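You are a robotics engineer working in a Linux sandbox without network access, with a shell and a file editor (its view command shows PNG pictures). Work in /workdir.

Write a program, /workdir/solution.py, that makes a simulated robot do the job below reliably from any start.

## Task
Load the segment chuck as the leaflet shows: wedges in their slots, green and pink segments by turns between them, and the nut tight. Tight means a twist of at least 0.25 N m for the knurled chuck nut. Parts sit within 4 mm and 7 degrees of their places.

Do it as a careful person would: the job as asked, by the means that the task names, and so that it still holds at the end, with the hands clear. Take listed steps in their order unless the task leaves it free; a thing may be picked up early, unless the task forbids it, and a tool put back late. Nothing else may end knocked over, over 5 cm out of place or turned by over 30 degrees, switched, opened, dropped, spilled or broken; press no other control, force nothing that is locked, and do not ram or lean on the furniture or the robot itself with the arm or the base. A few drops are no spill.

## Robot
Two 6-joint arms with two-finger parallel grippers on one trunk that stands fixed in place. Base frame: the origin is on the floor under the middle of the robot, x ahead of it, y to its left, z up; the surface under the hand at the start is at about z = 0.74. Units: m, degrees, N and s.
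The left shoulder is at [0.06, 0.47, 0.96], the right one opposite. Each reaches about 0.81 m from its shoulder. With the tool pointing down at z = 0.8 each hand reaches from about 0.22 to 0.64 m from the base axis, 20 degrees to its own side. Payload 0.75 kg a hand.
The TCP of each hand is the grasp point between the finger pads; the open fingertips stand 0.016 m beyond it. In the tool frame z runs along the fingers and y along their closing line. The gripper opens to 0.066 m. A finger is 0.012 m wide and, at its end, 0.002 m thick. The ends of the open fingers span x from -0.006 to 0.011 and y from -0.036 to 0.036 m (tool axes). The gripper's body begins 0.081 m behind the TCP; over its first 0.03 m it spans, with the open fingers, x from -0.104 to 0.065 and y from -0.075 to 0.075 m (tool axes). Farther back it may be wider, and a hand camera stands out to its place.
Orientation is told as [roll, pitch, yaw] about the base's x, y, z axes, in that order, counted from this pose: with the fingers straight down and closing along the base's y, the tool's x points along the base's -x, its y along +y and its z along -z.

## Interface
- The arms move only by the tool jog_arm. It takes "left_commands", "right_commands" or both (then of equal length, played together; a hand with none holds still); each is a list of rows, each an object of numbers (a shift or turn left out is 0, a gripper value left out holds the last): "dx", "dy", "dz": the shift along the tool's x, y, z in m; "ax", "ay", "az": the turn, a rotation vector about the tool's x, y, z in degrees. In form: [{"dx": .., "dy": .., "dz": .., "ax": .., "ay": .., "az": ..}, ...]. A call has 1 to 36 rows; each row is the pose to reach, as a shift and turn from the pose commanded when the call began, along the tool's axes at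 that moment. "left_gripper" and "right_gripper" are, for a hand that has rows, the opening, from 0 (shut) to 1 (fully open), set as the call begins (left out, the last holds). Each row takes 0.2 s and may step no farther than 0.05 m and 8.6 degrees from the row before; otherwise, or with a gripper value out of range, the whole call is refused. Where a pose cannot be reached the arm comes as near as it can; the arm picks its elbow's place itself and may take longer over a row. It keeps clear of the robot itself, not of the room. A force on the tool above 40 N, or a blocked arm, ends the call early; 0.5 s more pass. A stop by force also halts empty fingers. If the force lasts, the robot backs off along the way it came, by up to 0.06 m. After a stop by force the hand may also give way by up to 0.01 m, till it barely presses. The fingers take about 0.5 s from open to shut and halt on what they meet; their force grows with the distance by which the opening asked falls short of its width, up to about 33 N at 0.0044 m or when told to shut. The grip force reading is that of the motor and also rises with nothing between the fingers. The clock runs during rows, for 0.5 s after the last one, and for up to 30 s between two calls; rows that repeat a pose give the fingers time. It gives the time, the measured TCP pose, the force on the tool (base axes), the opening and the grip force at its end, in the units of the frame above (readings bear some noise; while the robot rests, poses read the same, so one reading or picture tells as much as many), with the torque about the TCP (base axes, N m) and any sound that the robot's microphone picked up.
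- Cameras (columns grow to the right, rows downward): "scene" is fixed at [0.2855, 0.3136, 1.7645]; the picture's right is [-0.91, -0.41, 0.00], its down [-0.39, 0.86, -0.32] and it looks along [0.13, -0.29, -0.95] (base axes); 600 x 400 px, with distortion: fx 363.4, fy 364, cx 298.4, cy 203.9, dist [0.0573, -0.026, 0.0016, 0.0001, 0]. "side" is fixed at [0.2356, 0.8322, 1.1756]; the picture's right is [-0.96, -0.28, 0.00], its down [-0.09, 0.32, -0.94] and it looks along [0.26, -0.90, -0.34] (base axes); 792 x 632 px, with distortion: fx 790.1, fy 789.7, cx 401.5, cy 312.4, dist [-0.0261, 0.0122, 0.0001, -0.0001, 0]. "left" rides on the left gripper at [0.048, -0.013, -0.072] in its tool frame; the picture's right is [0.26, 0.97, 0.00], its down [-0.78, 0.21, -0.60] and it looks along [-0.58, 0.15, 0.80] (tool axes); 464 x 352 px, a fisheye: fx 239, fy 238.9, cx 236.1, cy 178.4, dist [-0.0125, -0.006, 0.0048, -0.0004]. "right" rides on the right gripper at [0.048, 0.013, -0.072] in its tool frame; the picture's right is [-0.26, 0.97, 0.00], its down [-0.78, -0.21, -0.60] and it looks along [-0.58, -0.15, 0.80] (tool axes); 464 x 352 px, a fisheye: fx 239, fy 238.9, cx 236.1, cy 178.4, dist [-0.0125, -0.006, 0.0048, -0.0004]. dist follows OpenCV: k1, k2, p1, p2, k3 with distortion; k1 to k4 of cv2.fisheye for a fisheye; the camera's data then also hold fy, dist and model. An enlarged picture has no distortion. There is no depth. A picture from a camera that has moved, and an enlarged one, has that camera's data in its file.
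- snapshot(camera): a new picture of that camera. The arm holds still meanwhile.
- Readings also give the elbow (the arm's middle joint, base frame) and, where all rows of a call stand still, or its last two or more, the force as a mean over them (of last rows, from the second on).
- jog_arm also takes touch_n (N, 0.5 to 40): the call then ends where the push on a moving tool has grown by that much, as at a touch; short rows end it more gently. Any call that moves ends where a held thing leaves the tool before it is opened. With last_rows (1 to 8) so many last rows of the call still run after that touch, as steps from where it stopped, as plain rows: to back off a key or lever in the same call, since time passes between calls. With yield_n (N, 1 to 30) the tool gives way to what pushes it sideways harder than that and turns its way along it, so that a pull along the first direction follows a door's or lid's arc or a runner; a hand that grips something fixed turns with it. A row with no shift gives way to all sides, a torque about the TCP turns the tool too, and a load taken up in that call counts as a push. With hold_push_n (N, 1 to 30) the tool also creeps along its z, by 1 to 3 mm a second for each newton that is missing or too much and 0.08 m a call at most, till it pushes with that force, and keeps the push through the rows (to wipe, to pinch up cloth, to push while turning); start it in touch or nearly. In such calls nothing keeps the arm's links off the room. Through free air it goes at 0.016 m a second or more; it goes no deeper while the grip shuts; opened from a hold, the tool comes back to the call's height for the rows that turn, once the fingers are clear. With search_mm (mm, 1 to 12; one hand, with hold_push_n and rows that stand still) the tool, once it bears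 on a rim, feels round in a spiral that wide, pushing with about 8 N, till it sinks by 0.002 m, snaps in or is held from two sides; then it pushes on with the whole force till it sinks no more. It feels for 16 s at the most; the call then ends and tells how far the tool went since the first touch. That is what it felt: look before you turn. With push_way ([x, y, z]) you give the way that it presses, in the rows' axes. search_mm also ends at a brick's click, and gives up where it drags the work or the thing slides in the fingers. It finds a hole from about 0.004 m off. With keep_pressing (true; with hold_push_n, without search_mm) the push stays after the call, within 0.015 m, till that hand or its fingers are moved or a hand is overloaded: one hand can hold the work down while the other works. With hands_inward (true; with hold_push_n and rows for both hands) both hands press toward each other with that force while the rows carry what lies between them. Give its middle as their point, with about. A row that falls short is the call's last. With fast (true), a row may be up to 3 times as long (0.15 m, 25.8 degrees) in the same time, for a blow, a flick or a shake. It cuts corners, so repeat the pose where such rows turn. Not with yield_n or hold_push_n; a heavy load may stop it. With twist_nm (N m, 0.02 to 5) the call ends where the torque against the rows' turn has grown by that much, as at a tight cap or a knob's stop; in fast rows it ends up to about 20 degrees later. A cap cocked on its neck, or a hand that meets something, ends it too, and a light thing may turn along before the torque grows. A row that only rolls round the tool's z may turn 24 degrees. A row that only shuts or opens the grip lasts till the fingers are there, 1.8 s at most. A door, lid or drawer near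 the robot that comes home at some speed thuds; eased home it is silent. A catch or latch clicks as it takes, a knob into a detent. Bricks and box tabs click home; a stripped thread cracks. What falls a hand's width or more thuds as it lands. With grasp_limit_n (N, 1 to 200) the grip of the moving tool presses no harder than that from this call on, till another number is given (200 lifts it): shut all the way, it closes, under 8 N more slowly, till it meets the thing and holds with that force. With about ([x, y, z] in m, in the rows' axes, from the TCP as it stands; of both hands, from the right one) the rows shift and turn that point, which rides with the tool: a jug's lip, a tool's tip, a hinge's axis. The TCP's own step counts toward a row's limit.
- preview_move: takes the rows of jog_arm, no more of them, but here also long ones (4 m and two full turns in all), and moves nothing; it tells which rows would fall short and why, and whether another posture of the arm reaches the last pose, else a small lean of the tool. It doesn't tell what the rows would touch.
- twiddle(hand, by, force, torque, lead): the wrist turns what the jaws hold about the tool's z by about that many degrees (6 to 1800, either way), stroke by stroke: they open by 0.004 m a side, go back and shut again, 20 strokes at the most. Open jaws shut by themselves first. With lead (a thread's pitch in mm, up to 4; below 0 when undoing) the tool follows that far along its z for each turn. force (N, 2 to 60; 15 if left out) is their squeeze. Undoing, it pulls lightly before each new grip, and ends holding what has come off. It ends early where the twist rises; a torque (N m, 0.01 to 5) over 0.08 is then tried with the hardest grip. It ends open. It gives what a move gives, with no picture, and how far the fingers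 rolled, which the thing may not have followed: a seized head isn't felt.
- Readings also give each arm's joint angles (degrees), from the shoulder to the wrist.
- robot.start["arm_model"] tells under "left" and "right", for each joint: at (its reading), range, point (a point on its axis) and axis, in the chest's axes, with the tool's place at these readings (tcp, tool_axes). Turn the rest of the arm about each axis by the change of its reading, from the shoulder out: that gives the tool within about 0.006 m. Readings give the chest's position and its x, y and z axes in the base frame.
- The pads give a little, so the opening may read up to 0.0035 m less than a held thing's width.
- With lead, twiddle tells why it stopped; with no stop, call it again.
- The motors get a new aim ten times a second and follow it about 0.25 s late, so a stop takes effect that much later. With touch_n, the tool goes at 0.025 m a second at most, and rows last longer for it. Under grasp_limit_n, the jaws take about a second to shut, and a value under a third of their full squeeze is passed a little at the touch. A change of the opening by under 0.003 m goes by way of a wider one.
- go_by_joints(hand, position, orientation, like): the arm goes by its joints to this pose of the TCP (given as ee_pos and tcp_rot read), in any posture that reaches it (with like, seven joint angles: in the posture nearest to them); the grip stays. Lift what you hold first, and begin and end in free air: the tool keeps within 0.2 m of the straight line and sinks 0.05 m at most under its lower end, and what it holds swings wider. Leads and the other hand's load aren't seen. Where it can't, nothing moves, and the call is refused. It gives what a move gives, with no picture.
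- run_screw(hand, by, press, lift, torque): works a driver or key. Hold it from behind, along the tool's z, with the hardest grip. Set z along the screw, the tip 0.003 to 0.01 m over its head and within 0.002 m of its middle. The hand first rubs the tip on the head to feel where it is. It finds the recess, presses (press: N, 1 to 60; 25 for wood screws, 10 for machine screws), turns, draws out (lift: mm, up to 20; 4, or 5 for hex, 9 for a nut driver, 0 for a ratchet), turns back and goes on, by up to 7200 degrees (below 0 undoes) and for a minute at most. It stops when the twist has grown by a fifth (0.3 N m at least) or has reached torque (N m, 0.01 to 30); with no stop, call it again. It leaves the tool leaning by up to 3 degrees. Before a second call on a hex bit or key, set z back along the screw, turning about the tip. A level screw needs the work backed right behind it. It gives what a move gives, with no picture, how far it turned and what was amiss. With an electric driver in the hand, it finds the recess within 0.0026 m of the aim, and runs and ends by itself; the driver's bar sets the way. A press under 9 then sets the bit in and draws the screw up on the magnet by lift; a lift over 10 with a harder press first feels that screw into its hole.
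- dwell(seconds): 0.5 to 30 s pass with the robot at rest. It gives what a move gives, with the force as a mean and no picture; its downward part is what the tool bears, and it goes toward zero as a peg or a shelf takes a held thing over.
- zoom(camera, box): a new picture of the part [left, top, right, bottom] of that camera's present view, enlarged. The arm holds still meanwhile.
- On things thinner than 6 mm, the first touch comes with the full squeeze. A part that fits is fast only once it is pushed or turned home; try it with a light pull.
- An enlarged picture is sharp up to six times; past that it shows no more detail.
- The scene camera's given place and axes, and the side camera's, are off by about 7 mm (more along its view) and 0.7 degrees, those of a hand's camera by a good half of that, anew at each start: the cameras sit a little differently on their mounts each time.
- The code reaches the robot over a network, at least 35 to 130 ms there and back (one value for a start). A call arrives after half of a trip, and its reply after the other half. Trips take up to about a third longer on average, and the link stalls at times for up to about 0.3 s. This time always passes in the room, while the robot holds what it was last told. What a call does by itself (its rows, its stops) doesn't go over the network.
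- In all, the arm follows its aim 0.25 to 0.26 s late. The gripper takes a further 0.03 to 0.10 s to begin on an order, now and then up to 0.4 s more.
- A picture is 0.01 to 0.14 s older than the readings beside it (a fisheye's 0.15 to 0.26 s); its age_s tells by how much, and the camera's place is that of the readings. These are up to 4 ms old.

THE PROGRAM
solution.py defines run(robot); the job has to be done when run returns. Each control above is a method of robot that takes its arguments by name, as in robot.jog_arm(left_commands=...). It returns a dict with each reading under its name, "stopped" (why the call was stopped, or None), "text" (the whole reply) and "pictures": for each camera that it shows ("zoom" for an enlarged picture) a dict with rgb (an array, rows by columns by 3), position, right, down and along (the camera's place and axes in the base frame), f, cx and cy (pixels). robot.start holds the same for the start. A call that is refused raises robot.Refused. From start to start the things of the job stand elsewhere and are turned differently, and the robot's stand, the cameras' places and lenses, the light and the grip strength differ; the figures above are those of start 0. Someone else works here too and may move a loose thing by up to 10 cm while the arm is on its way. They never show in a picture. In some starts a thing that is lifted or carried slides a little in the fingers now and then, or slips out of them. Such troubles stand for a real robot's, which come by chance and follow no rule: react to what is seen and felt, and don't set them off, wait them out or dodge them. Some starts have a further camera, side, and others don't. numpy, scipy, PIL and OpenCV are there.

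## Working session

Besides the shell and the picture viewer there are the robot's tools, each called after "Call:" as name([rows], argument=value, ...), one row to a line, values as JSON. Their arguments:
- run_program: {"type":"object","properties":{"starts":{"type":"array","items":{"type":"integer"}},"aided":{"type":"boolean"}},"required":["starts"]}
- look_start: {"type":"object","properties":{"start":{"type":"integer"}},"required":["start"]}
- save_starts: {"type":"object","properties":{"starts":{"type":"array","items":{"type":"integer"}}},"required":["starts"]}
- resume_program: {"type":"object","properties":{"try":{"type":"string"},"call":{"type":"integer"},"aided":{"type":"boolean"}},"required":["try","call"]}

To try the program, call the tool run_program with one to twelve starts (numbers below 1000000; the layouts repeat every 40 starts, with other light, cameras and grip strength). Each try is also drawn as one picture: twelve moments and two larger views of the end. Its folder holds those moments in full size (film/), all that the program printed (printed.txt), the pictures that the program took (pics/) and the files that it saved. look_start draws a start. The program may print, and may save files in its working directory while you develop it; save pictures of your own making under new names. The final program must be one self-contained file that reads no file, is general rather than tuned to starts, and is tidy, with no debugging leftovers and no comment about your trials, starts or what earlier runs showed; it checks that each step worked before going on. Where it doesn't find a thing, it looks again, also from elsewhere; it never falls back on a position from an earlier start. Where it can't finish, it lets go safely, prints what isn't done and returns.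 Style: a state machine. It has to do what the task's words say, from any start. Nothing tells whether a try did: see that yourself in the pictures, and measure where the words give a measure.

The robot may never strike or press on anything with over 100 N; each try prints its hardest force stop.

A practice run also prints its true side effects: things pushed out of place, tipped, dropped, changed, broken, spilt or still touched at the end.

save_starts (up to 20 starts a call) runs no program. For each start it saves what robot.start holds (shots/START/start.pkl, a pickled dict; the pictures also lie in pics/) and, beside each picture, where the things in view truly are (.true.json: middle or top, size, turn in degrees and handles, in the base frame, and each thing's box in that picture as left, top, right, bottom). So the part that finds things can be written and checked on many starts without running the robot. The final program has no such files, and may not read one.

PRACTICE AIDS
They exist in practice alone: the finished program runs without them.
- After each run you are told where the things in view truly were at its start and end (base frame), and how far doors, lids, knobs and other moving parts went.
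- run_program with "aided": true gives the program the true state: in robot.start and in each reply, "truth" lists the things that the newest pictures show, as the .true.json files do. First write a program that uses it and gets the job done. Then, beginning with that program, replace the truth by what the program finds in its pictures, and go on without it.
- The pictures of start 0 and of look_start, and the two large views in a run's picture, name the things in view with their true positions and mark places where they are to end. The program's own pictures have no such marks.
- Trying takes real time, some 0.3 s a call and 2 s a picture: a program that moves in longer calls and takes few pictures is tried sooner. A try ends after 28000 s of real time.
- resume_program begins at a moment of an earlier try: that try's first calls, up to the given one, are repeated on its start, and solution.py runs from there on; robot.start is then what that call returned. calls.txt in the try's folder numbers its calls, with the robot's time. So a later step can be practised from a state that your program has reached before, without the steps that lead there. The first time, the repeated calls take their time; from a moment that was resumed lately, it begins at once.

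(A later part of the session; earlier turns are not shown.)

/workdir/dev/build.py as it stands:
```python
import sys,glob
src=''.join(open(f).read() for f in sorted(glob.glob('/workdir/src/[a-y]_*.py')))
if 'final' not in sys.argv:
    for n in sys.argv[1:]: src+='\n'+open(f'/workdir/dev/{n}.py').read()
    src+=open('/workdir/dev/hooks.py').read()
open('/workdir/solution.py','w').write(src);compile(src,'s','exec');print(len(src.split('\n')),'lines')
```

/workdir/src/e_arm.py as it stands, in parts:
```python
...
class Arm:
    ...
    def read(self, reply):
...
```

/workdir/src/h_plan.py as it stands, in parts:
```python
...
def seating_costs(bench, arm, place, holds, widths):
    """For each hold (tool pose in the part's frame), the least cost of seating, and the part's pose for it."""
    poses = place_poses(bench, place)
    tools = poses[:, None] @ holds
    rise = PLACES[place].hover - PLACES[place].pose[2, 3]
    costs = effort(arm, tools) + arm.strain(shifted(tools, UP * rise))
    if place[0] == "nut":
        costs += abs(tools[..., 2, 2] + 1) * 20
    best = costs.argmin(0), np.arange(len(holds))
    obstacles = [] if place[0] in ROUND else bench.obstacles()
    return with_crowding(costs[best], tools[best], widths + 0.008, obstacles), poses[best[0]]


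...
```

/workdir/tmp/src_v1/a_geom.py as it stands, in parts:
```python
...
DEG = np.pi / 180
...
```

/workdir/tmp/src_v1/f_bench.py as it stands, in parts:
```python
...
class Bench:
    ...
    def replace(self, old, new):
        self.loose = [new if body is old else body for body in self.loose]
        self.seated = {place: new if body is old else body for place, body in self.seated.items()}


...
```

```bash
cd /workdir/dev && export OMP_NUM_THREADS=1 OPENBLAS_NUM_THREADS=1; (python3 simplan.py 0 20 > ../tmp/p1.txt 2>&1 &) ; python3 simplan.py 20 40 > ../tmp/p2.txt 2>&1; sleep 20; cat ../tmp/p1.txt ../tmp/p2.txt
```

```text
0 [0.55 0.54] <pink 10> Dr16,2 wR0 wR0 wR0 wR8 wR16 wR24 gL8 gL24 [gL24 w64 c25] gL24 pL8 pL16 pL24 pL8 cR0 nR8 8s
1 [0.54 0.54] Dr8,2 wR0 wR0 wR8 wR8 wR16 wR24 gL0 gL16 gL24 pL8 pL8 pL24 pL8 cR0 nR8 7s
2 [0.56 0.53] Dr16,2 wR0 wR0 wR8 wR8 wR16 wR16 gL0 gL16 [gL40 w64 c30] gR8 pL8 pL16 pR24 pL16 cR16 nR8 6s
3 [0.55 0.55] <pink 10> Dr16,2 wR0 wR0 wR0 wR8 wR24 wR24 gL8 gL24 [gL40 w38 c30] gR8 pL0 pL16 pL24 pL8 cR8 nR8 7s
4 [0.55 0.54] <plate 10> Dl16,2 wR0 wR0 wR0 wR8 wR16 wR16 gL0 gL16 gL16 pL8 pL8 pL24 pL8 cR0 nR8 7s
5 [0.55 0.54] Dr16,2 wR0 wR0 wR0 wR16 wR16 wR16 gL0 gL32 gL16 pL0 pL16 pL40 pL8 cR0 nR8 6s
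6 [0.54 0.55] Dr0,2 wR0 wR0 wR0 wR8 wR16 [wR16 w51 c17] wR16 gL0 gL16 gL16 pL8 pL8 pL24 pL8 cR16 nR8 8s
7 [0.55 0.54] <pink 10> Dr16,2 wR0 wR0 wR0 wR8 wR16 wR16 gL16 gL24 gL40 pR8 pL8 pL8 pL8 cR0 nR8 7s
8 [0.62 0.48] Dr8,1 wR0 wR0 wR0 wR0 wR8 wR8 gL0 gL24 gR32 pL8 pL24 pR32 pL24 cR0 nR0 6s
9 [0.63 0.47] Dr8,1 wR0 wR0 wR0 wR0 wR8 wR8 gL32 gL0 [gR48 w26 c20] gR0 pL8 pR16 pL32 pR16 cR24 nR8 6s
10 [0.58 0.51] <collar 10> Dr8,2 wR0 wR8 wR8 wR16 wR32 wR24 gL32 gL40 [gL48 w64 c30] gR0 pL0 pL24 pL24 pL16 cR0 nR0 8s
11 [0.54 0.54] <plate 11> Dr16,2 wR0 wR0 wR0 wR16 wR16 wR16 gL16 gL32 gL24 pL8 pL8 pL32 pL8 cR8 nR8 6s
12 [0.55 0.54] Dl16,2 wR0 wR0 wR0 wR16 wR16 wR16 gL8 gL24 gL16 pL8 pL8 pL24 pL8 cR0 nR8 7s
13 [0.54 0.55] Dr16,2 wR0 wR0 wR0 wR8 wR16 wR16 gL8 gL8 gL24 pL0 pL8 pL24 pL8 cR16 nR8 6s
14 [0.6  0.49] Dr8,1 wR0 wR0 wR0 wR0 wR8 wR8 gL8 gL24 gL32 pL8 pL16 pR24 pL16 cR8 nR8 6s
15 [0.55 0.54] Dl8,2 wR0 wR0 wR0 wR8 wR16 wR16 gL0 gL16 gL16 pL8 pL8 pL24 pL8 cR0 nR8 7s
16 [0.54 0.55] Dl16,2 wR8 wR16 wR16 wR16 wR24 wR16 gL8 gL8 gL24 pL0 pL8 pL32 pL8 cR8 nR8 6s
17 [0.56 0.53] Dl8,2 wR0 wR0 wR0 wR8 wR16 wR16 gL0 gL16 [gL32 w64 c27] gR8 pL0 pL16 pL24 pL16 cR0 nR8 7s
18 [0.54 0.55] Dl16,2 wR8 wR0 wR0 wR32 [wR16 w51 c17] wR8 [wR44 w34 c34] wR16 gL8 gL0 gL32 pL8 pL16 [pL24 w26 c16] pR8 pL8 cR8 nR8 9s
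19 [0.56 0.53] Dr8,2 wR0 wR0 wR0 wR8 wR16 wR16 gL0 gL24 [gL40 w26 c25] gR8 pL8 pL8 [pL0 w26 c15] pR24 pL16 cR24 nR8 7s
20 [0.58 0.52] Dr8,2 wR0 wR0 wR0 wR8 wR8 wR16 gL0 gL16 gL40 pL8 pL16 pR24 pL16 cR0 nR8 6s
21 [0.57 0.52] Dr8,2 wR0 wR0 wR8 wR8 wR8 wR16 gL8 gL24 [gL48 w26 c28] gR8 pL8 pL16 pL32 pL16 cR0 nR8 6s
22 [0.55 0.54] Dr16,2 wR0 wR0 wR0 wR0 wR24 [wR32 w51 c19] wR16 gL16 gL16 gL16 pL8 pL8 pL24 pL8 cR0 nR8 7s
23 [0.56 0.53] Dr16,2 wR0 wR0 wR8 wR8 wR16 wR24 gL8 gL40 [gL32 w64 c26] gL16 pL8 pL8 pL24 pL8 cR40 nR8 7s
24 [0.55 0.54] Dr16,2 wR0 wR0 wR0 wR8 wR16 wR16 gL0 gL16 gL24 pL8 pL8 pL24 pL8 cR0 nR8 7s
25 [0.59 0.5 ] Dr8,1 wR0 wR0 wR0 wR8 wR8 wR16 gL16 gL32 [gL32 w64 c28] gR16 pL0 pL24 pR16 pL16 cR0 nR8 8s
26 [0.54 0.54] <wedge 10> <collar 10> Dr16,2 wR0 wR8 wR8 wR8 wR16 wR16 gL24 gL8 gL16 pL0 pL16 [pL40 w64 c30] pR0 pL8 cL0 nR8 8s
27 [0.56 0.53] Dr8,2 wR0 wR0 wR0 wR0 wR16 wR16 gL8 gL16 gL24 pL8 pL8 [pL0 w26 c15] pR24 pL8 cR24 nR8 7s
28 [0.56 0.53] Dr8,1 wR0 wR0 wR0 wR0 wR16 wR16 gL0 gL16 gL24 pL8 pL8 pL24 pL8 cR0 nR8 7s
29 [0.56 0.53] <collar 10> Dr16,2 wR0 wR0 wR0 wR8 wR16 [wR24 w51 c18] wR16 gL16 gL24 gL16 pL8 pL8 pL24 pL8 cR0 nR8 8s
30 [0.54 0.55] <collar 10> Dl16,2 wR0 wR0 wR0 wR16 wR16 wR24 gL0 gL32 gL24 pL8 pL8 pL24 pL8 cL0 nR8 7s
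31 [0.55 0.54] Dr16,2 wR0 wR0 wR0 wR24 wR16 wR32 gL16 gL24 gL16 pL8 pL8 pL24 pL8 cR0 nR8 6s
32 [0.55 0.54] Dl8,2 wR0 wR0 wR0 wR16 wR16 wR16 gL8 gL16 gL32 pL0 pL8 pL40 pL8 cR8 nR8 6s
33 [0.54 0.55] <collar 10> Dl16,2 wR0 wR0 wR0 wR8 wR16 wR16 gL0 gL16 gL24 pL0 pL8 pL24 pL8 cR0 nR8 8s
34 [0.57 0.51] <pink 11> Dr16,2 wR0 wR0 wR0 wR8 wR16 wR16 gL40 [gL32 w64 c25] gL16 [gL48 w38 c31] gR0 pL0 pL24 [pL0 w26 c14] pR16 pL16 cR0 nR8 9s
35 [0.58 0.51] Dr16,2 wR0 wR0 wR0 wR0 wR8 wR16 gL16 gL8 gR32 pL0 pL24 pL24 pL16 cR0 nR0 6s
36 [0.55 0.54] Dl24,3 wR0 wR8 wR8 wR16 wR16 wR40 gL8 gL16 [gL16 w64 c26] gR24 pL0 pL16 pL32 pL8 cL8 nR8 7s
37 [0.56 0.52] Dr16,2 wR0 wR0 wR0 wR8 wR16 wR16 gL8 gL24 gL24 pL8 pL8 pL24 pL16 cR24 nR8 7s
38 [0.55 0.53] Dr16,2 wR0 wR0 wR0 wR0 wR16 wR24 gL8 gL24 gL32 pL8 pL8 [pL16 w26 c19] pR32 pL8 cR16 nR8 6s
39 [0.54 0.54] <plate 11> Dr24,3 wR0 wR0 wR0 wR16 wR16 [wR32 w51 c21] wR16 gL16 gL8 gL32 pL0 pL24 pL32 pL8 cR0 nR8 7s
```

```bash
cd /workdir && python3 - <<'E'
s=open('src/h_plan.py').read()
s=s.replace("costs += abs(tools[..., 2, 2] + 1) * 20","costs += np.where(tools[..., 2, 2] < -np.cos(4 * DEG), 0, np.inf)")
open('src/h_plan.py','w').write(s)
E
python3 dev/build.py truth_survey; rm -rf runs/00[345]_* runs/008_* runs/009_*
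```

```text
1556 lines
```

Call:
run_program(starts=[40,41,53,63], aided=true)

```text
start 40: the program ran to its end; ended at 516 s after 343 calls; force stops 0; side effects: none; picture: runs/010_start40/film.png
truly, at the start (base frame, m): chuck body middle [0.514, -0.072, 0.787], turned -78.0 degrees; brass wedge middle [0.609, -0.229, 0.755], turned -8.0 degrees; coarse grinding segment middle [0.564, 0.107, 0.782], turned 49.0 degrees; brass wedge middle [0.549, -0.29, 0.755], turned 63.0 degrees; fine grinding segment middle [0.42, 0.099, 0.782], turned -175.0 degrees; brass wedge middle [0.607, -0.374, 0.755], turned -11.0 degrees; coarse grinding segment middle [0.646, 0.234, 0.782], turned 171.0 degrees; brass wedge middle [0.462, -0.237, 0.755], turned -76.0 degrees; fine grinding segment middle [0.573, 0.205, 0.782], turned -137.0 degrees; brass wedge middle [0.45, -0.312, 0.755], turned -11.0 degrees; coarse grinding segment middle [0.622, 0.363, 0.782], turned 153.0 degrees; brass wedge middle [0.324, -0.273, 0.755], turned -10.0 degrees; fine grinding segment middle [0.435, 0.316, 0.782], turned -93.0 degrees; clamp plate middle [0.361, 0.225, 0.753], turned 177.0 degrees; thrust collar middle [0.34, -0.158, 0.744], turned 49.0 degrees; knurled chuck nut middle [0.436, -0.393, 0.749], turned 60.0 degrees
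truly, at the end (base frame, m): chuck body middle [0.489, -0.065, 0.787], turned -79.0 degrees; brass wedge middle [0.477, -0.003, 0.771], turned 100.0 degrees; coarse grinding segment middle [0.517, 0.008, 0.798], turned 70.0 degrees; brass wedge middle [0.55, -0.086, 0.771], turned -19.0 degrees; fine grinding segment middle [0.423, 0.42, 0.782], turned 39.0 degrees; brass wedge middle [0.538, -0.024, 0.771], turned 39.0 degrees; coarse grinding segment middle [0.646, 0.234, 0.782], turned 171.0 degrees; brass wedge middle [0.501, -0.128, 0.771], turned -80.0 degrees; fine grinding segment middle [0.573, 0.205, 0.782], turned -137.0 degrees; brass wedge middle [0.428, -0.044, 0.771], turned 160.0 degrees; coarse grinding segment middle [0.622, 0.363, 0.782], turned 153.0 degrees; brass wedge middle [0.44, -0.106, 0.771], turned -139.0 degrees; fine grinding segment middle [0.435, 0.316, 0.782], turned -93.0 degrees; clamp plate middle [0.361, 0.225, 0.753], turned 177.0 degrees; thrust collar middle [0.34, -0.158, 0.744], turned 49.0 degrees; knurled chuck nut middle [0.436, -0.393, 0.749], turned 60.0 degrees
d; the commanded pose is now the measured one
the right arm stopped in row 7 (right hand): the arm was blocked; the commanded pose is now the measured one
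the right arm stopped in row 7 (right hand): the arm was blocked; the commanded pose is now the measured one
the green is not where it should be

start 41: the program ran to its end; ended at 1129 s after 748 calls; force stops 0; side effects: sc nut is still touched; picture: runs/010_start41/film.png
truly, at the start (base frame, m): chuck body middle [0.411, 0.049, 0.787], turned -140.0 degrees; brass wedge middle [0.537, -0.132, 0.755], turned -158.0 degrees; coarse grinding segment middle [0.528, 0.222, 0.782], turned -90.0 degrees; brass wedge middle [0.522, -0.195, 0.755], turned 5.0 degrees; fine grinding segment middle [0.395, 0.255, 0.782], turned -167.0 degrees; brass wedge middle [0.595, -0.293, 0.755], turned -13.0 degrees; coarse grinding segment middle [0.529, 0.29, 0.782], turned 180.0 degrees; brass wedge middle [0.411, -0.134, 0.755], turned -1.0 degrees; fine grinding segment middle [0.293, 0.243, 0.782], turned 167.0 degrees; brass wedge middle [0.373, -0.208, 0.755], turned -68.0 degrees; coarse grinding segment middle [0.522, 0.392, 0.782], turned -153.0 degrees; brass wedge middle [0.467, -0.29, 0.755], turned -148.0 degrees; fine grinding segment middle [0.423, 0.382, 0.782], turned -167.0 degrees; clamp plate middle [0.3, 0.425, 0.753], turned -27.0 degrees; thrust collar middle [0.469, -0.385, 0.744], turned -14.0 degrees; knurled chuck nut middle [0.271, -0.228, 0.749], turned 66.0 degrees
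truly, at the end (base frame, m): chuck body middle [0.348, -0.004, 0.787], turned -142.0 degrees; brass wedge middle [0.298, -0.043, 0.771], turned -142.0 degrees; coarse grinding segment middle [0.301, 0.057, 0.798], turned 129.0 degrees; brass wedge middle [0.339, 0.06, 0.771], turned 98.0 degrees; fine grinding segment middle [0.397, -0.064, 0.798], turned -52.0 degrees; brass wedge middle [0.399, 0.036, 0.771], turned 37.0 degrees; coarse grinding segment middle [0.319, -0.076, 0.798], turned -113.0 degrees; brass wedge middle [0.357, -0.066, 0.771], turned -83.0 degrees; fine grinding segment middle [0.377, 0.067, 0.798], turned 67.0 degrees; brass wedge middle [0.289, 0.021, 0.771], turned 157.0 degrees; coarse grinding segment middle [0.425, 0.007, 0.798], turned 8.0 degrees; brass wedge middle [0.408, -0.027, 0.771], turned -22.0 degrees; fine grinding segment middle [0.272, -0.016, 0.798], turned -172.0 degrees; clamp plate middle [0.348, -0.004, 0.799], turned 141.0 degrees; thrust collar middle [0.348, -0.004, 0.816], turned 39.0 degrees; knurled chuck nut middle [0.348, -0.004, 0.841], turned -82.0 degrees
the wedge is not where it should be

start 53: the program ran to its end; ended at 202 s after 148 calls; force stops 0; side effects: none; picture: runs/010_start53/film.png
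truly, at the start (base frame, m): chuck body middle [0.435, 0.004, 0.787], turned 168.0 degrees; brass wedge middle [0.484, -0.206, 0.755], turned -3.0 degrees; coarse grinding segment middle [0.535, 0.192, 0.782], turned -159.0 degrees; brass wedge middle [0.525, -0.29, 0.755], turned -25.0 degrees; fine grinding segment middle [0.392, 0.214, 0.782], turned 148.0 degrees; brass wedge middle [0.594, -0.357, 0.755], turned 24.0 degrees; coarse grinding segment middle [0.62, 0.281, 0.782], turned -169.0 degrees; brass wedge middle [0.313, -0.179, 0.755], turned 6.0 degrees; fine grinding segment middle [0.457, 0.301, 0.782], turned 7.0 degrees; brass wedge middle [0.449, -0.283, 0.755], turned -50.0 degrees; coarse grinding segment middle [0.621, 0.37, 0.782], turned -164.0 degrees; brass wedge middle [0.374, -0.24, 0.755], turned 30.0 degrees; fine grinding segment middle [0.405, 0.428, 0.782], turned 176.0 degrees; clamp plate middle [0.277, 0.328, 0.753], turned -108.0 degrees; thrust collar middle [0.571, -0.189, 0.744], turned -178.0 degrees; knurled chuck nut middle [0.339, -0.35, 0.749], turned 79.0 degrees
truly, at the end (base frame, m): chuck body middle [0.355, -0.008, 0.787], turned 165.0 degrees; brass wedge middle [0.484, -0.206, 0.755], turned -3.0 degrees; coarse grinding segment middle [0.535, 0.192, 0.782], turned -159.0 degrees; brass wedge middle [0.525, -0.29, 0.755], turned -25.0 degrees; fine grinding segment middle [0.392, 0.214, 0.782], turned 148.0 degrees; brass wedge middle [0.594, -0.357, 0.755], turned 24.0 degrees; coarse grinding segment middle [0.62, 0.281, 0.782], turned -169.0 degrees; brass wedge middle [0.313, -0.177, 0.755], turned 6.0 degrees; fine grinding segment middle [0.457, 0.301, 0.782], turned 7.0 degrees; brass wedge middle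 [0.449, -0.422, 0.755], turned -81.0 degrees; coarse grinding segment middle [0.621, 0.37, 0.782], turned -164.0 degrees; brass wedge middle [0.374, -0.24, 0.755], turned 30.0 degrees; fine grinding segment middle [0.405, 0.428, 0.782], turned 176.0 degrees; clamp plate middle [0.277, 0.328, 0.753], turned -108.0 degrees; thrust collar middle [0.571, -0.189, 0.744], turned -178.0 degrees; knurled chuck nut middle [0.339, -0.35, 0.749], turned 79.0 degrees
the right arm stopped in row 1 (right hand): the held thing left the tool; the commanded pose is now the measured one

start 63: the program ran to its end; ended at 2877 s after 1997 calls; force stops 0; side effects: sc nut is still touched; picture: runs/010_start63/film.png
truly, at the start (base frame, m): chuck body middle [0.546, -0.062, 0.787], turned -84.0 degrees; brass wedge middle [0.603, -0.256, 0.755], turned -27.0 degrees; coarse grinding segment middle [0.661, 0.132, 0.782], turned 178.0 degrees; brass wedge middle [0.678, -0.27, 0.755], turned 2.0 degrees; fine grinding segment middle [0.496, 0.148, 0.782], turned 151.0 degrees; brass wedge middle [0.64, -0.438, 0.755], turned 14.0 degrees; coarse grinding segment middle [0.566, 0.211, 0.782], turned 166.0 degrees; brass wedge middle [0.393, -0.224, 0.755], turned 14.0 degrees; fine grinding segment middle [0.501, 0.234, 0.782], turned 178.0 degrees; brass wedge middle [0.501, -0.335, 0.755], turned -45.0 degrees; coarse grinding segment middle [0.682, 0.269, 0.782], turned -159.0 degrees; brass wedge middle [0.605, -0.344, 0.755], turned -34.0 degrees; fine grinding segment middle [0.567, 0.344, 0.782], turned 86.0 degrees; clamp plate middle [0.35, 0.182, 0.753], turned 38.0 degrees; thrust collar middle [0.692, -0.17, 0.744], turned -16.0 degrees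; knurled chuck nut middle [0.381, -0.332, 0.749], turned 99.0 degrees
truly, at the end (base frame, m): chuck body middle [0.345, -0.001, 0.787], turned -92.0 degrees; brass wedge middle [0.402, 0.028, 0.771], turned 27.0 degrees; coarse grinding segment middle [0.422, -0.005, 0.798], turned -2.0 degrees; brass wedge middle [0.348, 0.062, 0.771], turned 88.0 degrees; fine grinding segment middle [0.388, 0.063, 0.798], turned 57.0 degrees; brass wedge middle [0.291, 0.033, 0.771], turned 148.0 degrees; coarse grinding segment middle [0.31, 0.067, 0.798], turned 117.0 degrees; brass wedge middle [0.289, -0.031, 0.771], turned -152.0 degrees; fine grinding segment middle [0.268, 0.001, 0.798], turned 177.0 degrees; brass wedge middle [0.342, -0.066, 0.771], turned -92.0 degrees; coarse grinding segment middle [0.303, -0.066, 0.798], turned -122.0 degrees; brass wedge middle [0.399, -0.035, 0.771], turned -32.0 degrees; fine grinding segment middle [0.382, -0.069, 0.798], turned -63.0 degrees; clamp plate middle [0.345, -0.002, 0.799], turned 123.0 degrees; thrust collar middle [0.344, -0.002, 0.816], turned 81.0 degrees; knurled chuck nut middle [0.345, -0.001, 0.841], turned -63.0 degrees
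the right arm stopped in row 5 (right hand): the arm was blocked; the commanded pose is now the measured one
the right arm stopped in row 5 (right hand): the arm was blocked; the commanded pose is now the measured one
```

```bash
cd /workdir; for s in 41 63 40 53; do echo "#### $s"; grep -v "^    mv\|^  look\|truth in\|== plan" runs/010_start$s/out.txt | cut -c1-125 | sed 's/np.float64//g; s/array//g' | head -75; done
```

```text
#### 41
== survey t=0 c0 
  chuck [0.411, 0.049, 0.787] -140.0
== calibrate t=8.9 c12 
== take t=32.1 c21 ('right', 'chuck', ([0.41, 0.05]), None, 'lean', 8, 'w', 0.008, 'cost', (1.6))
== drag t=42.3 c27 
== survey t=52.4 c33 
  chuck [0.348, -0.004, 0.787] -142.0
== take t=58.4 c35 ('right', 'wedge', ([ 0.41, -0.13]), ('slot', 1), 'lean', 0, 'w', (0.022), 'cost', np.float
== seat t=71.2 c42 
  home True [-1.9  0.3  1.   0.4  0.4 -0.2]
  seated ('slot', 1) [-1.  -0.  -0.2  0.5  0.1  0.1]
== take t=90.7 c56 ('right', 'wedge', ([ 0.37, -0.21]), ('slot', 5), 'lean', 0, 'w', (0.022), 'cost', np.float
== seat t=102.3 c63 
  home True [ 0.6  0.5  0.6 -0.3 -0.2 -0.3]
  seated ('slot', 5) [ 0.5  0.1 -0.1  0.2  0.5 -0.1]
== take t=151.7 c102 ('right', 'wedge', ([ 0.54, -0.13]), ('slot', 0), 'lean', 8, 'w', (0.022), 'cost', np.flo
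== seat t=166.2 c109 
  home True [-1.9 -1.   1.3 -0.1  0.4  0.2]
  seated ('slot', 0) [-0.5  0.   0.2  0.1 -0.2  0.5]
== take t=193.1 c130 ('right', 'wedge', ([ 0.47, -0.29]), ('slot', 2), 'lean', 8, 'w', (0.022), 'cost', np.flo
== seat t=205.3 c137 
  home True [ 0.5  0.9  1.6  0.1 -0.1  0.3]
  seated ('slot', 2) [ 0.5  0.7  0.3 -0.  -0.6 -0.4]
== take t=224.1 c149 ('right', 'wedge', ([ 0.52, -0.19]), ('slot', 4), 'lean', 16, 'w', (0.022), 'cost', np.fl
the wedge is not where it should be
== recover t=230.7 c153 
== survey t=230.7 c153 
  chuck [0.348, -0.004, 0.787] -142.0
  seated ('slot', 2) [-0.1  0.2 -0.3  0.   0.   0. ]
== take t=241.1 c156 ('right', 'wedge', ([ 0.46, -0.21]), ('slot', 4), 'lean', 16, 'w', (0.022), 'cost', np.fl
== seat t=257.4 c164 
  home True [-1.4 -0.2  0.9  0.3 -0.3 -0.3]
  seated ('slot', 4) [-0.5  0.2 -0.2  0.8 -0.1 -0.3]
== take t=284.2 c179 ('right', 'wedge', ([ 0.59, -0.29]), ('slot', 3), 'lean', 24, 'w', (0.022), 'cost', np.fl
== seat t=302.5 c187 
== set_down t=360.5 c239 
  seated ('slot', 4) [-0.5  0.2 -0.2  0.8 -0.1 -0.3]
== take t=382.0 c249 ('right', 'wedge', ([ 0.42, -0.24]), ('slot', 3), 'lean', 24, 'w', (0.022), 'cost', np.fl
== seat t=394.3 c258 
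== set_down t=460.7 c310 
  seated ('slot', 4) [-0.5  0.2 -0.2  0.8 -0.1 -0.3]
== take t=482.3 c320 ('right', 'wedge', ([ 0.42, -0.24]), ('slot', 3), 'lean', 24, 'w', (0.022), 'cost', np.fl
== seat t=492.6 c327 
  home True [-0.9  0.8  0.3 -0.1 -0.2 -0. ]
  seated ('slot', 3) [-0.5 -0.6 -0.2  0.  -0.  -0.5]
== take t=520.4 c343 ('left', 'green', ([0.53, 0.22]), ('pocket', 4), 'lean', 8, 'w', (0.026), 'cost', np.floa
== seat t=545.0 c353 
  home True [-1.  -1.2  1.9 -0.1 -0.1  0. ]
  seated ('pocket', 4) [-0.7 -0.6  0.5  0.3 -0.5  0.1]
== take t=566.9 c368 ('left', 'green', ([0.52, 0.39]), ('pocket', 2), 'lean', 16, 'w', (0.026), 'cost', np.flo
== seat t=579.8 c376 
  home True [ 0.7 -2.   2.8 -0.4 -0.1  0.1]
  seated ('pocket', 2) [ 1.9 -0.8  0.7 -0.3 -1.2 -0.5]
== take t=606.0 c393 ('left', 'green', ([0.53, 0.29]), ('pocket', 0), 'lean', 24, 'w', (0.026), 'cost', np.flo
== seat t=618.3 c401 
== set_down t=692.6 c457 
  seated ('pocket', 2) [ 0.6 -1.   0.6  0.3 -0.7  0.2]
== take t=707.5 c466 ('left', 'green', ([0.51, 0.15]), ('pocket', 0), 'lean', 24, 'w', (0.026), 'cost', np.flo
== seat t=716.7 c473 
  home True [-0.2  1.5  2.2  0.1 -0.1  0.3]
  seated ('pocket', 0) [-0.3  0.7  0.2 -0.2  0.3  0.3]
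== take t=750.5 c499 ('left', 'pink', ([0.29, 0.24]), ('pocket', 3), 'lean', 9, 'w', (0.026), 'cost', np.float
== seat t=766.0 c508 
  home True [-0.4 -1.1  1.6 -0.2  0.1  0.2]
  seated ('pocket', 3) [ 0.6 -1.7  0.7 -0.9 -0.9  0.2]
== take t=820.9 c554 ('left', 'pink', ([0.42, 0.38]), ('pocket', 5), 'lean', 8, 'w', (0.026), 'cost', np.float
== seat t=835.1 c562 
  home True [-1.1  1.8  1.5  0.4  0.1  0.1]
  seated ('pocket', 5) [-0.3  0.7  0.8 -0.2 -0.5  0.5]
== take t=870.6 c589 ('left', 'pink', ([0.4 , 0.26]), ('pocket', 1), 'lean', 24, 'w', (0.064), 'cost', np.floa
== seat t=885.0 c597 
== set_down t=946.2 c647 
  seated ('pocket', 5) [-0.5  0.2  0.8 -0.  -0.4 -0.1]
== take t=959.7 c655 ('right', 'pink', ([0.3 , 0.15]), ('pocket', 1), 'lean', 24, 'w', (0.026), 'cost', np.flo
== seat t=980.5 c665 
#### 63
== survey t=0 c0 
  chuck [0.546, -0.062, 0.787] -84.0
== calibrate t=8.6 c12 
== take t=31.7 c21 ('right', 'chuck', ([ 0.55, -0.06]), None, 'lean', 16, 'w', 0.008, 'cost', (2.0))
== drag t=43.3 c29 
  !! call 33 stopped in row 5 (right hand): the arm was blocked; the commanded pose is now the measured one []
the right arm stopped in row 5 (right hand): the arm was blocked; the commanded pose is now the measured one
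== recover t=51.0 c33 
== survey t=52.4 c34 
  chuck [0.445, -0.048, 0.787] -89.0
== take t=59.2 c36 ('right', 'chuck', ([ 0.45, -0.05]), None, 'lean', 16, 'w', 0.008, 'cost', (1.9))
== drag t=71.2 c43 
  !! call 46 stopped in row 5 (right hand): the arm was blocked; the commanded pose is now the measured one []
the right arm stopped in row 5 (right hand): the arm was blocked; the commanded pose is now the measured one
== recover t=76.9 c46 
== survey t=77.9 c47 
  chuck [0.392, -0.036, 0.787] -93.0
== take t=84.7 c49 ('left', 'chuck', ([ 0.39, -0.04]), None, 'lean', 8, 'w', 0.008, 'cost', (1.4))
== drag t=98.4 c59 
== survey t=106.7 c64 
  chuck [0.345, -0.002, 0.787] -92.0
== take t=112.8 c66 ('right', 'wedge', ([ 0.39, -0.22]), ('slot', 5), 'lean', 0, 'w', (0.022), 'cost', np.floa
== seat t=126.0 c74 
  home True [-1.7  0.1  1.3 -0.   0.2 -0.2]
  seated ('slot', 5) [-0.8  0.4 -0.1  0.8  0.4 -0.1]
== take t=149.7 c89 ('right', 'wedge', ([ 0.5 , -0.34]), ('slot', 0), 'lean', 0, 'w', (0.022), 'cost', np.floa
== seat t=164.6 c98 
  home True [-1.3  0.   0.8  0.3  0.7  0.2]
  seated ('slot', 0) [-0.3  0.1  0.1 -0.1 -0.5  0.7]
== take t=189.8 c118 ('right', 'wedge', ([ 0.61, -0.35]), ('slot', 1), 'lean', 8, 'w', (0.022), 'cost', np.flo
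== seat t=202.5 c125 
  home True [-1.9  0.2 -1.6 -0.   0.1 -0. ]
  seated ('slot', 1) [-0.8 -0.3 -0.1  0.  -0.1  0.2]
== take t=218.0 c136 ('right', 'wedge', ([ 0.64, -0.44]), ('slot', 4), 'lean', 16, 'w', (0.022), 'cost', np.fl
== seat t=234.6 c145 
  home True [-0.   0.1  0.9  0.2 -0.2 -0.2]
  seated ('slot', 4) [ 0.3 -0.3 -0.2  0.7  0.6 -0.2]
== take t=267.6 c169 ('right', 'wedge', ([ 0.6 , -0.26]), ('slot', 2), 'lean', 24, 'w', (0.022), 'cost', np.fl
== seat t=282.6 c178 
== set_down t=338.6 c227 
  seated ('slot', 4) [-0.  -0.3 -0.2  0.6  0.5  0.6]
== take t=352.2 c236 ('right', 'wedge', ([ 0.36, -0.21]), ('slot', 3), 'lean', 16, 'w', (0.022), 'cost', np.fl
== seat t=362.6 c243 
== set_down t=427.9 c296 
  seated ('slot', 4) [ 0.1 -0.6 -0.2  0.7  0.5  0.1]
== take t=449.2 c305 ('right', 'wedge', ([ 0.36, -0.21]), ('slot', 3), 'lean', 16, 'w', (0.022), 'cost', np.fl
== seat t=462.8 c314 
== set_down t=511.5 c347 
  seated ('slot', 4) [ 0.2 -0.8 -0.2  0.7  0.5 -0.1]
== take t=525.2 c355 ('right', 'wedge', ([ 0.36, -0.21]), ('slot', 2), 'lean', 16, 'w', (0.022), 'cost', np.fl
== seat t=538.1 c364 
== set_down t=576.3 c388 
  seated ('slot', 4) [-0.  -0.4 -0.1  0.6  0.5  0.2]
== take t=599.2 c399 ('right', 'wedge', ([ 0.36, -0.21]), ('slot', 2), 'lean', 16, 'w', (0.022), 'cost', np.fl
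== seat t=611.6 c408 
== set_down t=694.7 c470 
  seated ('slot', 4) [-0.1 -0.3 -0.   0.5  0.4  1.7]
== take t=715.8 c479 ('right', 'wedge', ([ 0.36, -0.21]), ('slot', 3), 'lean', 16, 'w', (0.022), 'cost', np.fl
== seat t=729.0 c488 
== set_down t=788.5 c540 
  seated ('slot', 4) [ 0.4 -0.8 -0.1  0.5  0.4  1.3]
== take t=804.0 c549 ('right', 'wedge', ([ 0.36, -0.2 ]), ('slot', 2), 'lean', 16, 'w', (0.022), 'cost', np.fl
== seat t=815.9 c557 
== set_down t=885.5 c613 
  seated ('slot', 4) [-0.  -0.2 -0.   0.4  0.4  1.4]
== take t=899.7 c622 ('right', 'wedge', ([ 0.36, -0.21]), ('slot', 3), 'lean', 16, 'w', (0.022), 'cost', np.fl
== seat t=910.2 c629 
== set_down t=975.1 c679 
  seated ('slot', 4) [ 0.1 -0.8 -0.   0.5  0.4  1. ]
== take t=990.0 c688 ('right', 'wedge', ([ 0.36, -0.21]), ('slot', 2), 'lean', 16, 'w', (0.022), 'cost', np.fl
== seat t=1000.9 c696 
== set_down t=1032.1 c710 
  seated ('slot', 4) [-0.2 -0.7 -0.   0.5  0.4  0.7]
== take t=1054.3 c720 ('right', 'wedge', ([ 0.36, -0.21]), ('slot', 3), 'lean', 16, 'w', (0.022), 'cost', np.f
== seat t=1068.5 c730 
#### 40
== survey t=0 c0 
  chuck [0.514, -0.072, 0.787] -78.0
== calibrate t=9.0 c12 
== take t=31.9 c21 ('left', 'pink', ([0.42, 0.1 ]), None, 'lean', 0, 'w', (0.026), 'cost', (10.1))
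== set_down t=49.2 c29 
== take t=67.1 c39 ('right', 'chuck', ([ 0.51, -0.07]), None, 'lean', 16, 'w', 0.008, 'cost', (1.9))
== drag t=82.7 c46 
  !! call 48 stopped in row 5 (right hand): the arm was blocked; the commanded pose is now the measured one []
the right arm stopped in row 5 (right hand): the arm was blocked; the commanded pose is now the measured one
== recover t=86.3 c48 
== survey t=87.7 c49 
  chuck [0.49, -0.065, 0.787] -79.0
== take t=94.3 c51 ('right', 'chuck', ([ 0.49, -0.07]), None, 'lean', 16, 'w', 0.008, 'cost', (2.1))
== drag t=106.7 c60 
  !! call 61 stopped in row 7 (right hand): the arm was blocked; the commanded pose is now the measured one []
the right arm stopped in row 7 (right hand): the arm was blocked; the commanded pose is now the measured one
== recover t=108.5 c61 
== survey t=109.5 c62 
  chuck [0.489, -0.065, 0.787] -79.0
== take t=116.1 c64 ('right', 'chuck', ([ 0.49, -0.07]), None, 'lean', 16, 'w', 0.008, 'cost', (2.1))
== drag t=128.7 c72 
  !! call 73 stopped in row 7 (right hand): the arm was blocked; the commanded pose is now the measured one []
the right arm stopped in row 7 (right hand): the arm was blocked; the commanded pose is now the measured one
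== recover t=130.5 c73 
== survey t=131.5 c74 
  chuck [0.489, -0.065, 0.787] -79.0
== take t=138.1 c76 ('right', 'wedge', ([ 0.32, -0.27]), ('slot', 5), 'lean', 8, 'w', (0.022), 'cost', np.floa
== seat t=153.8 c84 
  home True [-1.6 -0.4  1.9 -0.1  0.7  0.1]
  seated ('slot', 5) [-0.3 -0.5 -0.1  0.1 -0.3 -0.1]
== take t=172.4 c97 ('right', 'wedge', ([ 0.46, -0.24]), ('slot', 0), 'lean', 8, 'w', (0.022), 'cost', np.floa
== seat t=185.7 c104 
  home True [-1.2  0.8  1.8  0.1  0.3 -0.2]
  seated ('slot', 0) [-0.7  0.1  0.   0.9  0.1 -0.1]
== take t=216.2 c131 ('right', 'wedge', ([ 0.45, -0.31]), ('slot', 4), 'lean', 8, 'w', (0.022), 'cost', np.flo
== seat t=230.2 c140 
  home True [-0.   0.5  1.3  0.2 -0.1  0.2]
  seated ('slot', 4) [ 0.2  0.4 -0.1  0.1  0.3  0.9]
== take t=250.0 c152 ('right', 'wedge', ([ 0.61, -0.38]), ('slot', 2), 'lean', 24, 'w', (0.022), 'cost', np.fl
== seat t=267.8 c163 
  home True [-0.5  0.9  1.  -0.   0.4  0.1]
  seated ('slot', 2) [0.1 0.  0.2 0.2 0.1 0.6]
== take t=285.6 c177 ('right', 'wedge', ([ 0.55, -0.29]), ('slot', 1), 'lean', 32, 'w', (0.022), 'cost', np.fl
== seat t=302.8 c187 
  home True [ 0.2  1.4 -1.   0.  -0.1  0.4]
  seated ('slot', 1) [ 0.5  0.2 -0.1 -0.   0.1  0. ]
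== take t=349.0 c221 ('right', 'wedge', ([ 0.61, -0.23]), ('slot', 3), 'lean', 32, 'w', (0.022), 'cost', np.fl
== seat t=359.7 c228 
== set_down t=386.6 c245 
  seated ('slot', 1) [ 0.5  0.2 -0.1 -0.   0.1  0. ]
== take t=400.1 c255 ('left', 'wedge', ([0.33, 0.06]), ('slot', 3), 'lean', 24, 'w', (0.022), 'cost', np.float
== seat t=419.2 c264 
  home True [-1.   2.   1.   0.  -0.1 -0.3]
  seated ('slot', 3) [-0.1  0.5  0.2 -0.1 -0.   0. ]
== take t=475.3 c317 ('left', 'green', ([0.56, 0.11]), ('pocket', 2), 'lean', 32, 'w', (0.026), 'cost', np.flo
== seat t=491.0 c326 
  home True [-0.9 -0.7  0.8  0.   0.3  0.4]
  seated ('pocket', 2) [-0.5  0.9  0.9  0.1 -0.1 -0.3]
== take t=510.1 c341 ('left', 'green', ([0.64, 0.23]), ('pocket', 4), 'lean', 32, 'w', (0.026), 'cost', np.flo
the green is not where it should be
#### 53
== survey t=0 c0 
  chuck [0.435, 0.004, 0.787] 168.0
== calibrate t=8.8 c12 
== take t=31.3 c21 ('right', 'chuck', ([0.43, 0.  ]), None, 'lean', 16, 'w', 0.008, 'cost', (1.6))
== drag t=42.2 c27 
== survey t=55.6 c37 
  chuck [0.386, 0.011, 0.787] 161.0
== take t=62.1 c39 ('right', 'chuck', ([0.39, 0.01]), None, 'lean', 8, 'w', 0.008, 'cost', (1.4))
== drag t=74.7 c47 
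== survey t=85.5 c55 
  chuck [0.355, -0.008, 0.787] 165.0
== take t=91.3 c57 ('right', 'wedge', ([ 0.45, -0.28]), ('slot', 1), 'lean', 0, 'w', (0.022), 'cost', np.float
== seat t=111.9 c70 
== set_down t=169.5 c125 
== take t=183.6 c134 ('right', 'wedge', ([ 0.31, -0.18]), ('slot', 1), 'lean', 1, 'w', (0.022), 'cost', np.flo
== seat t=201.5 c147 
  !! call 148 stopped in row 1 (right hand): the held thing left the tool; the commanded pose is now the measured one []
the right arm stopped in row 1 (right hand): the held thing left the tool; the commanded pose is now the measured one
== recover t=202.3 c148 
```

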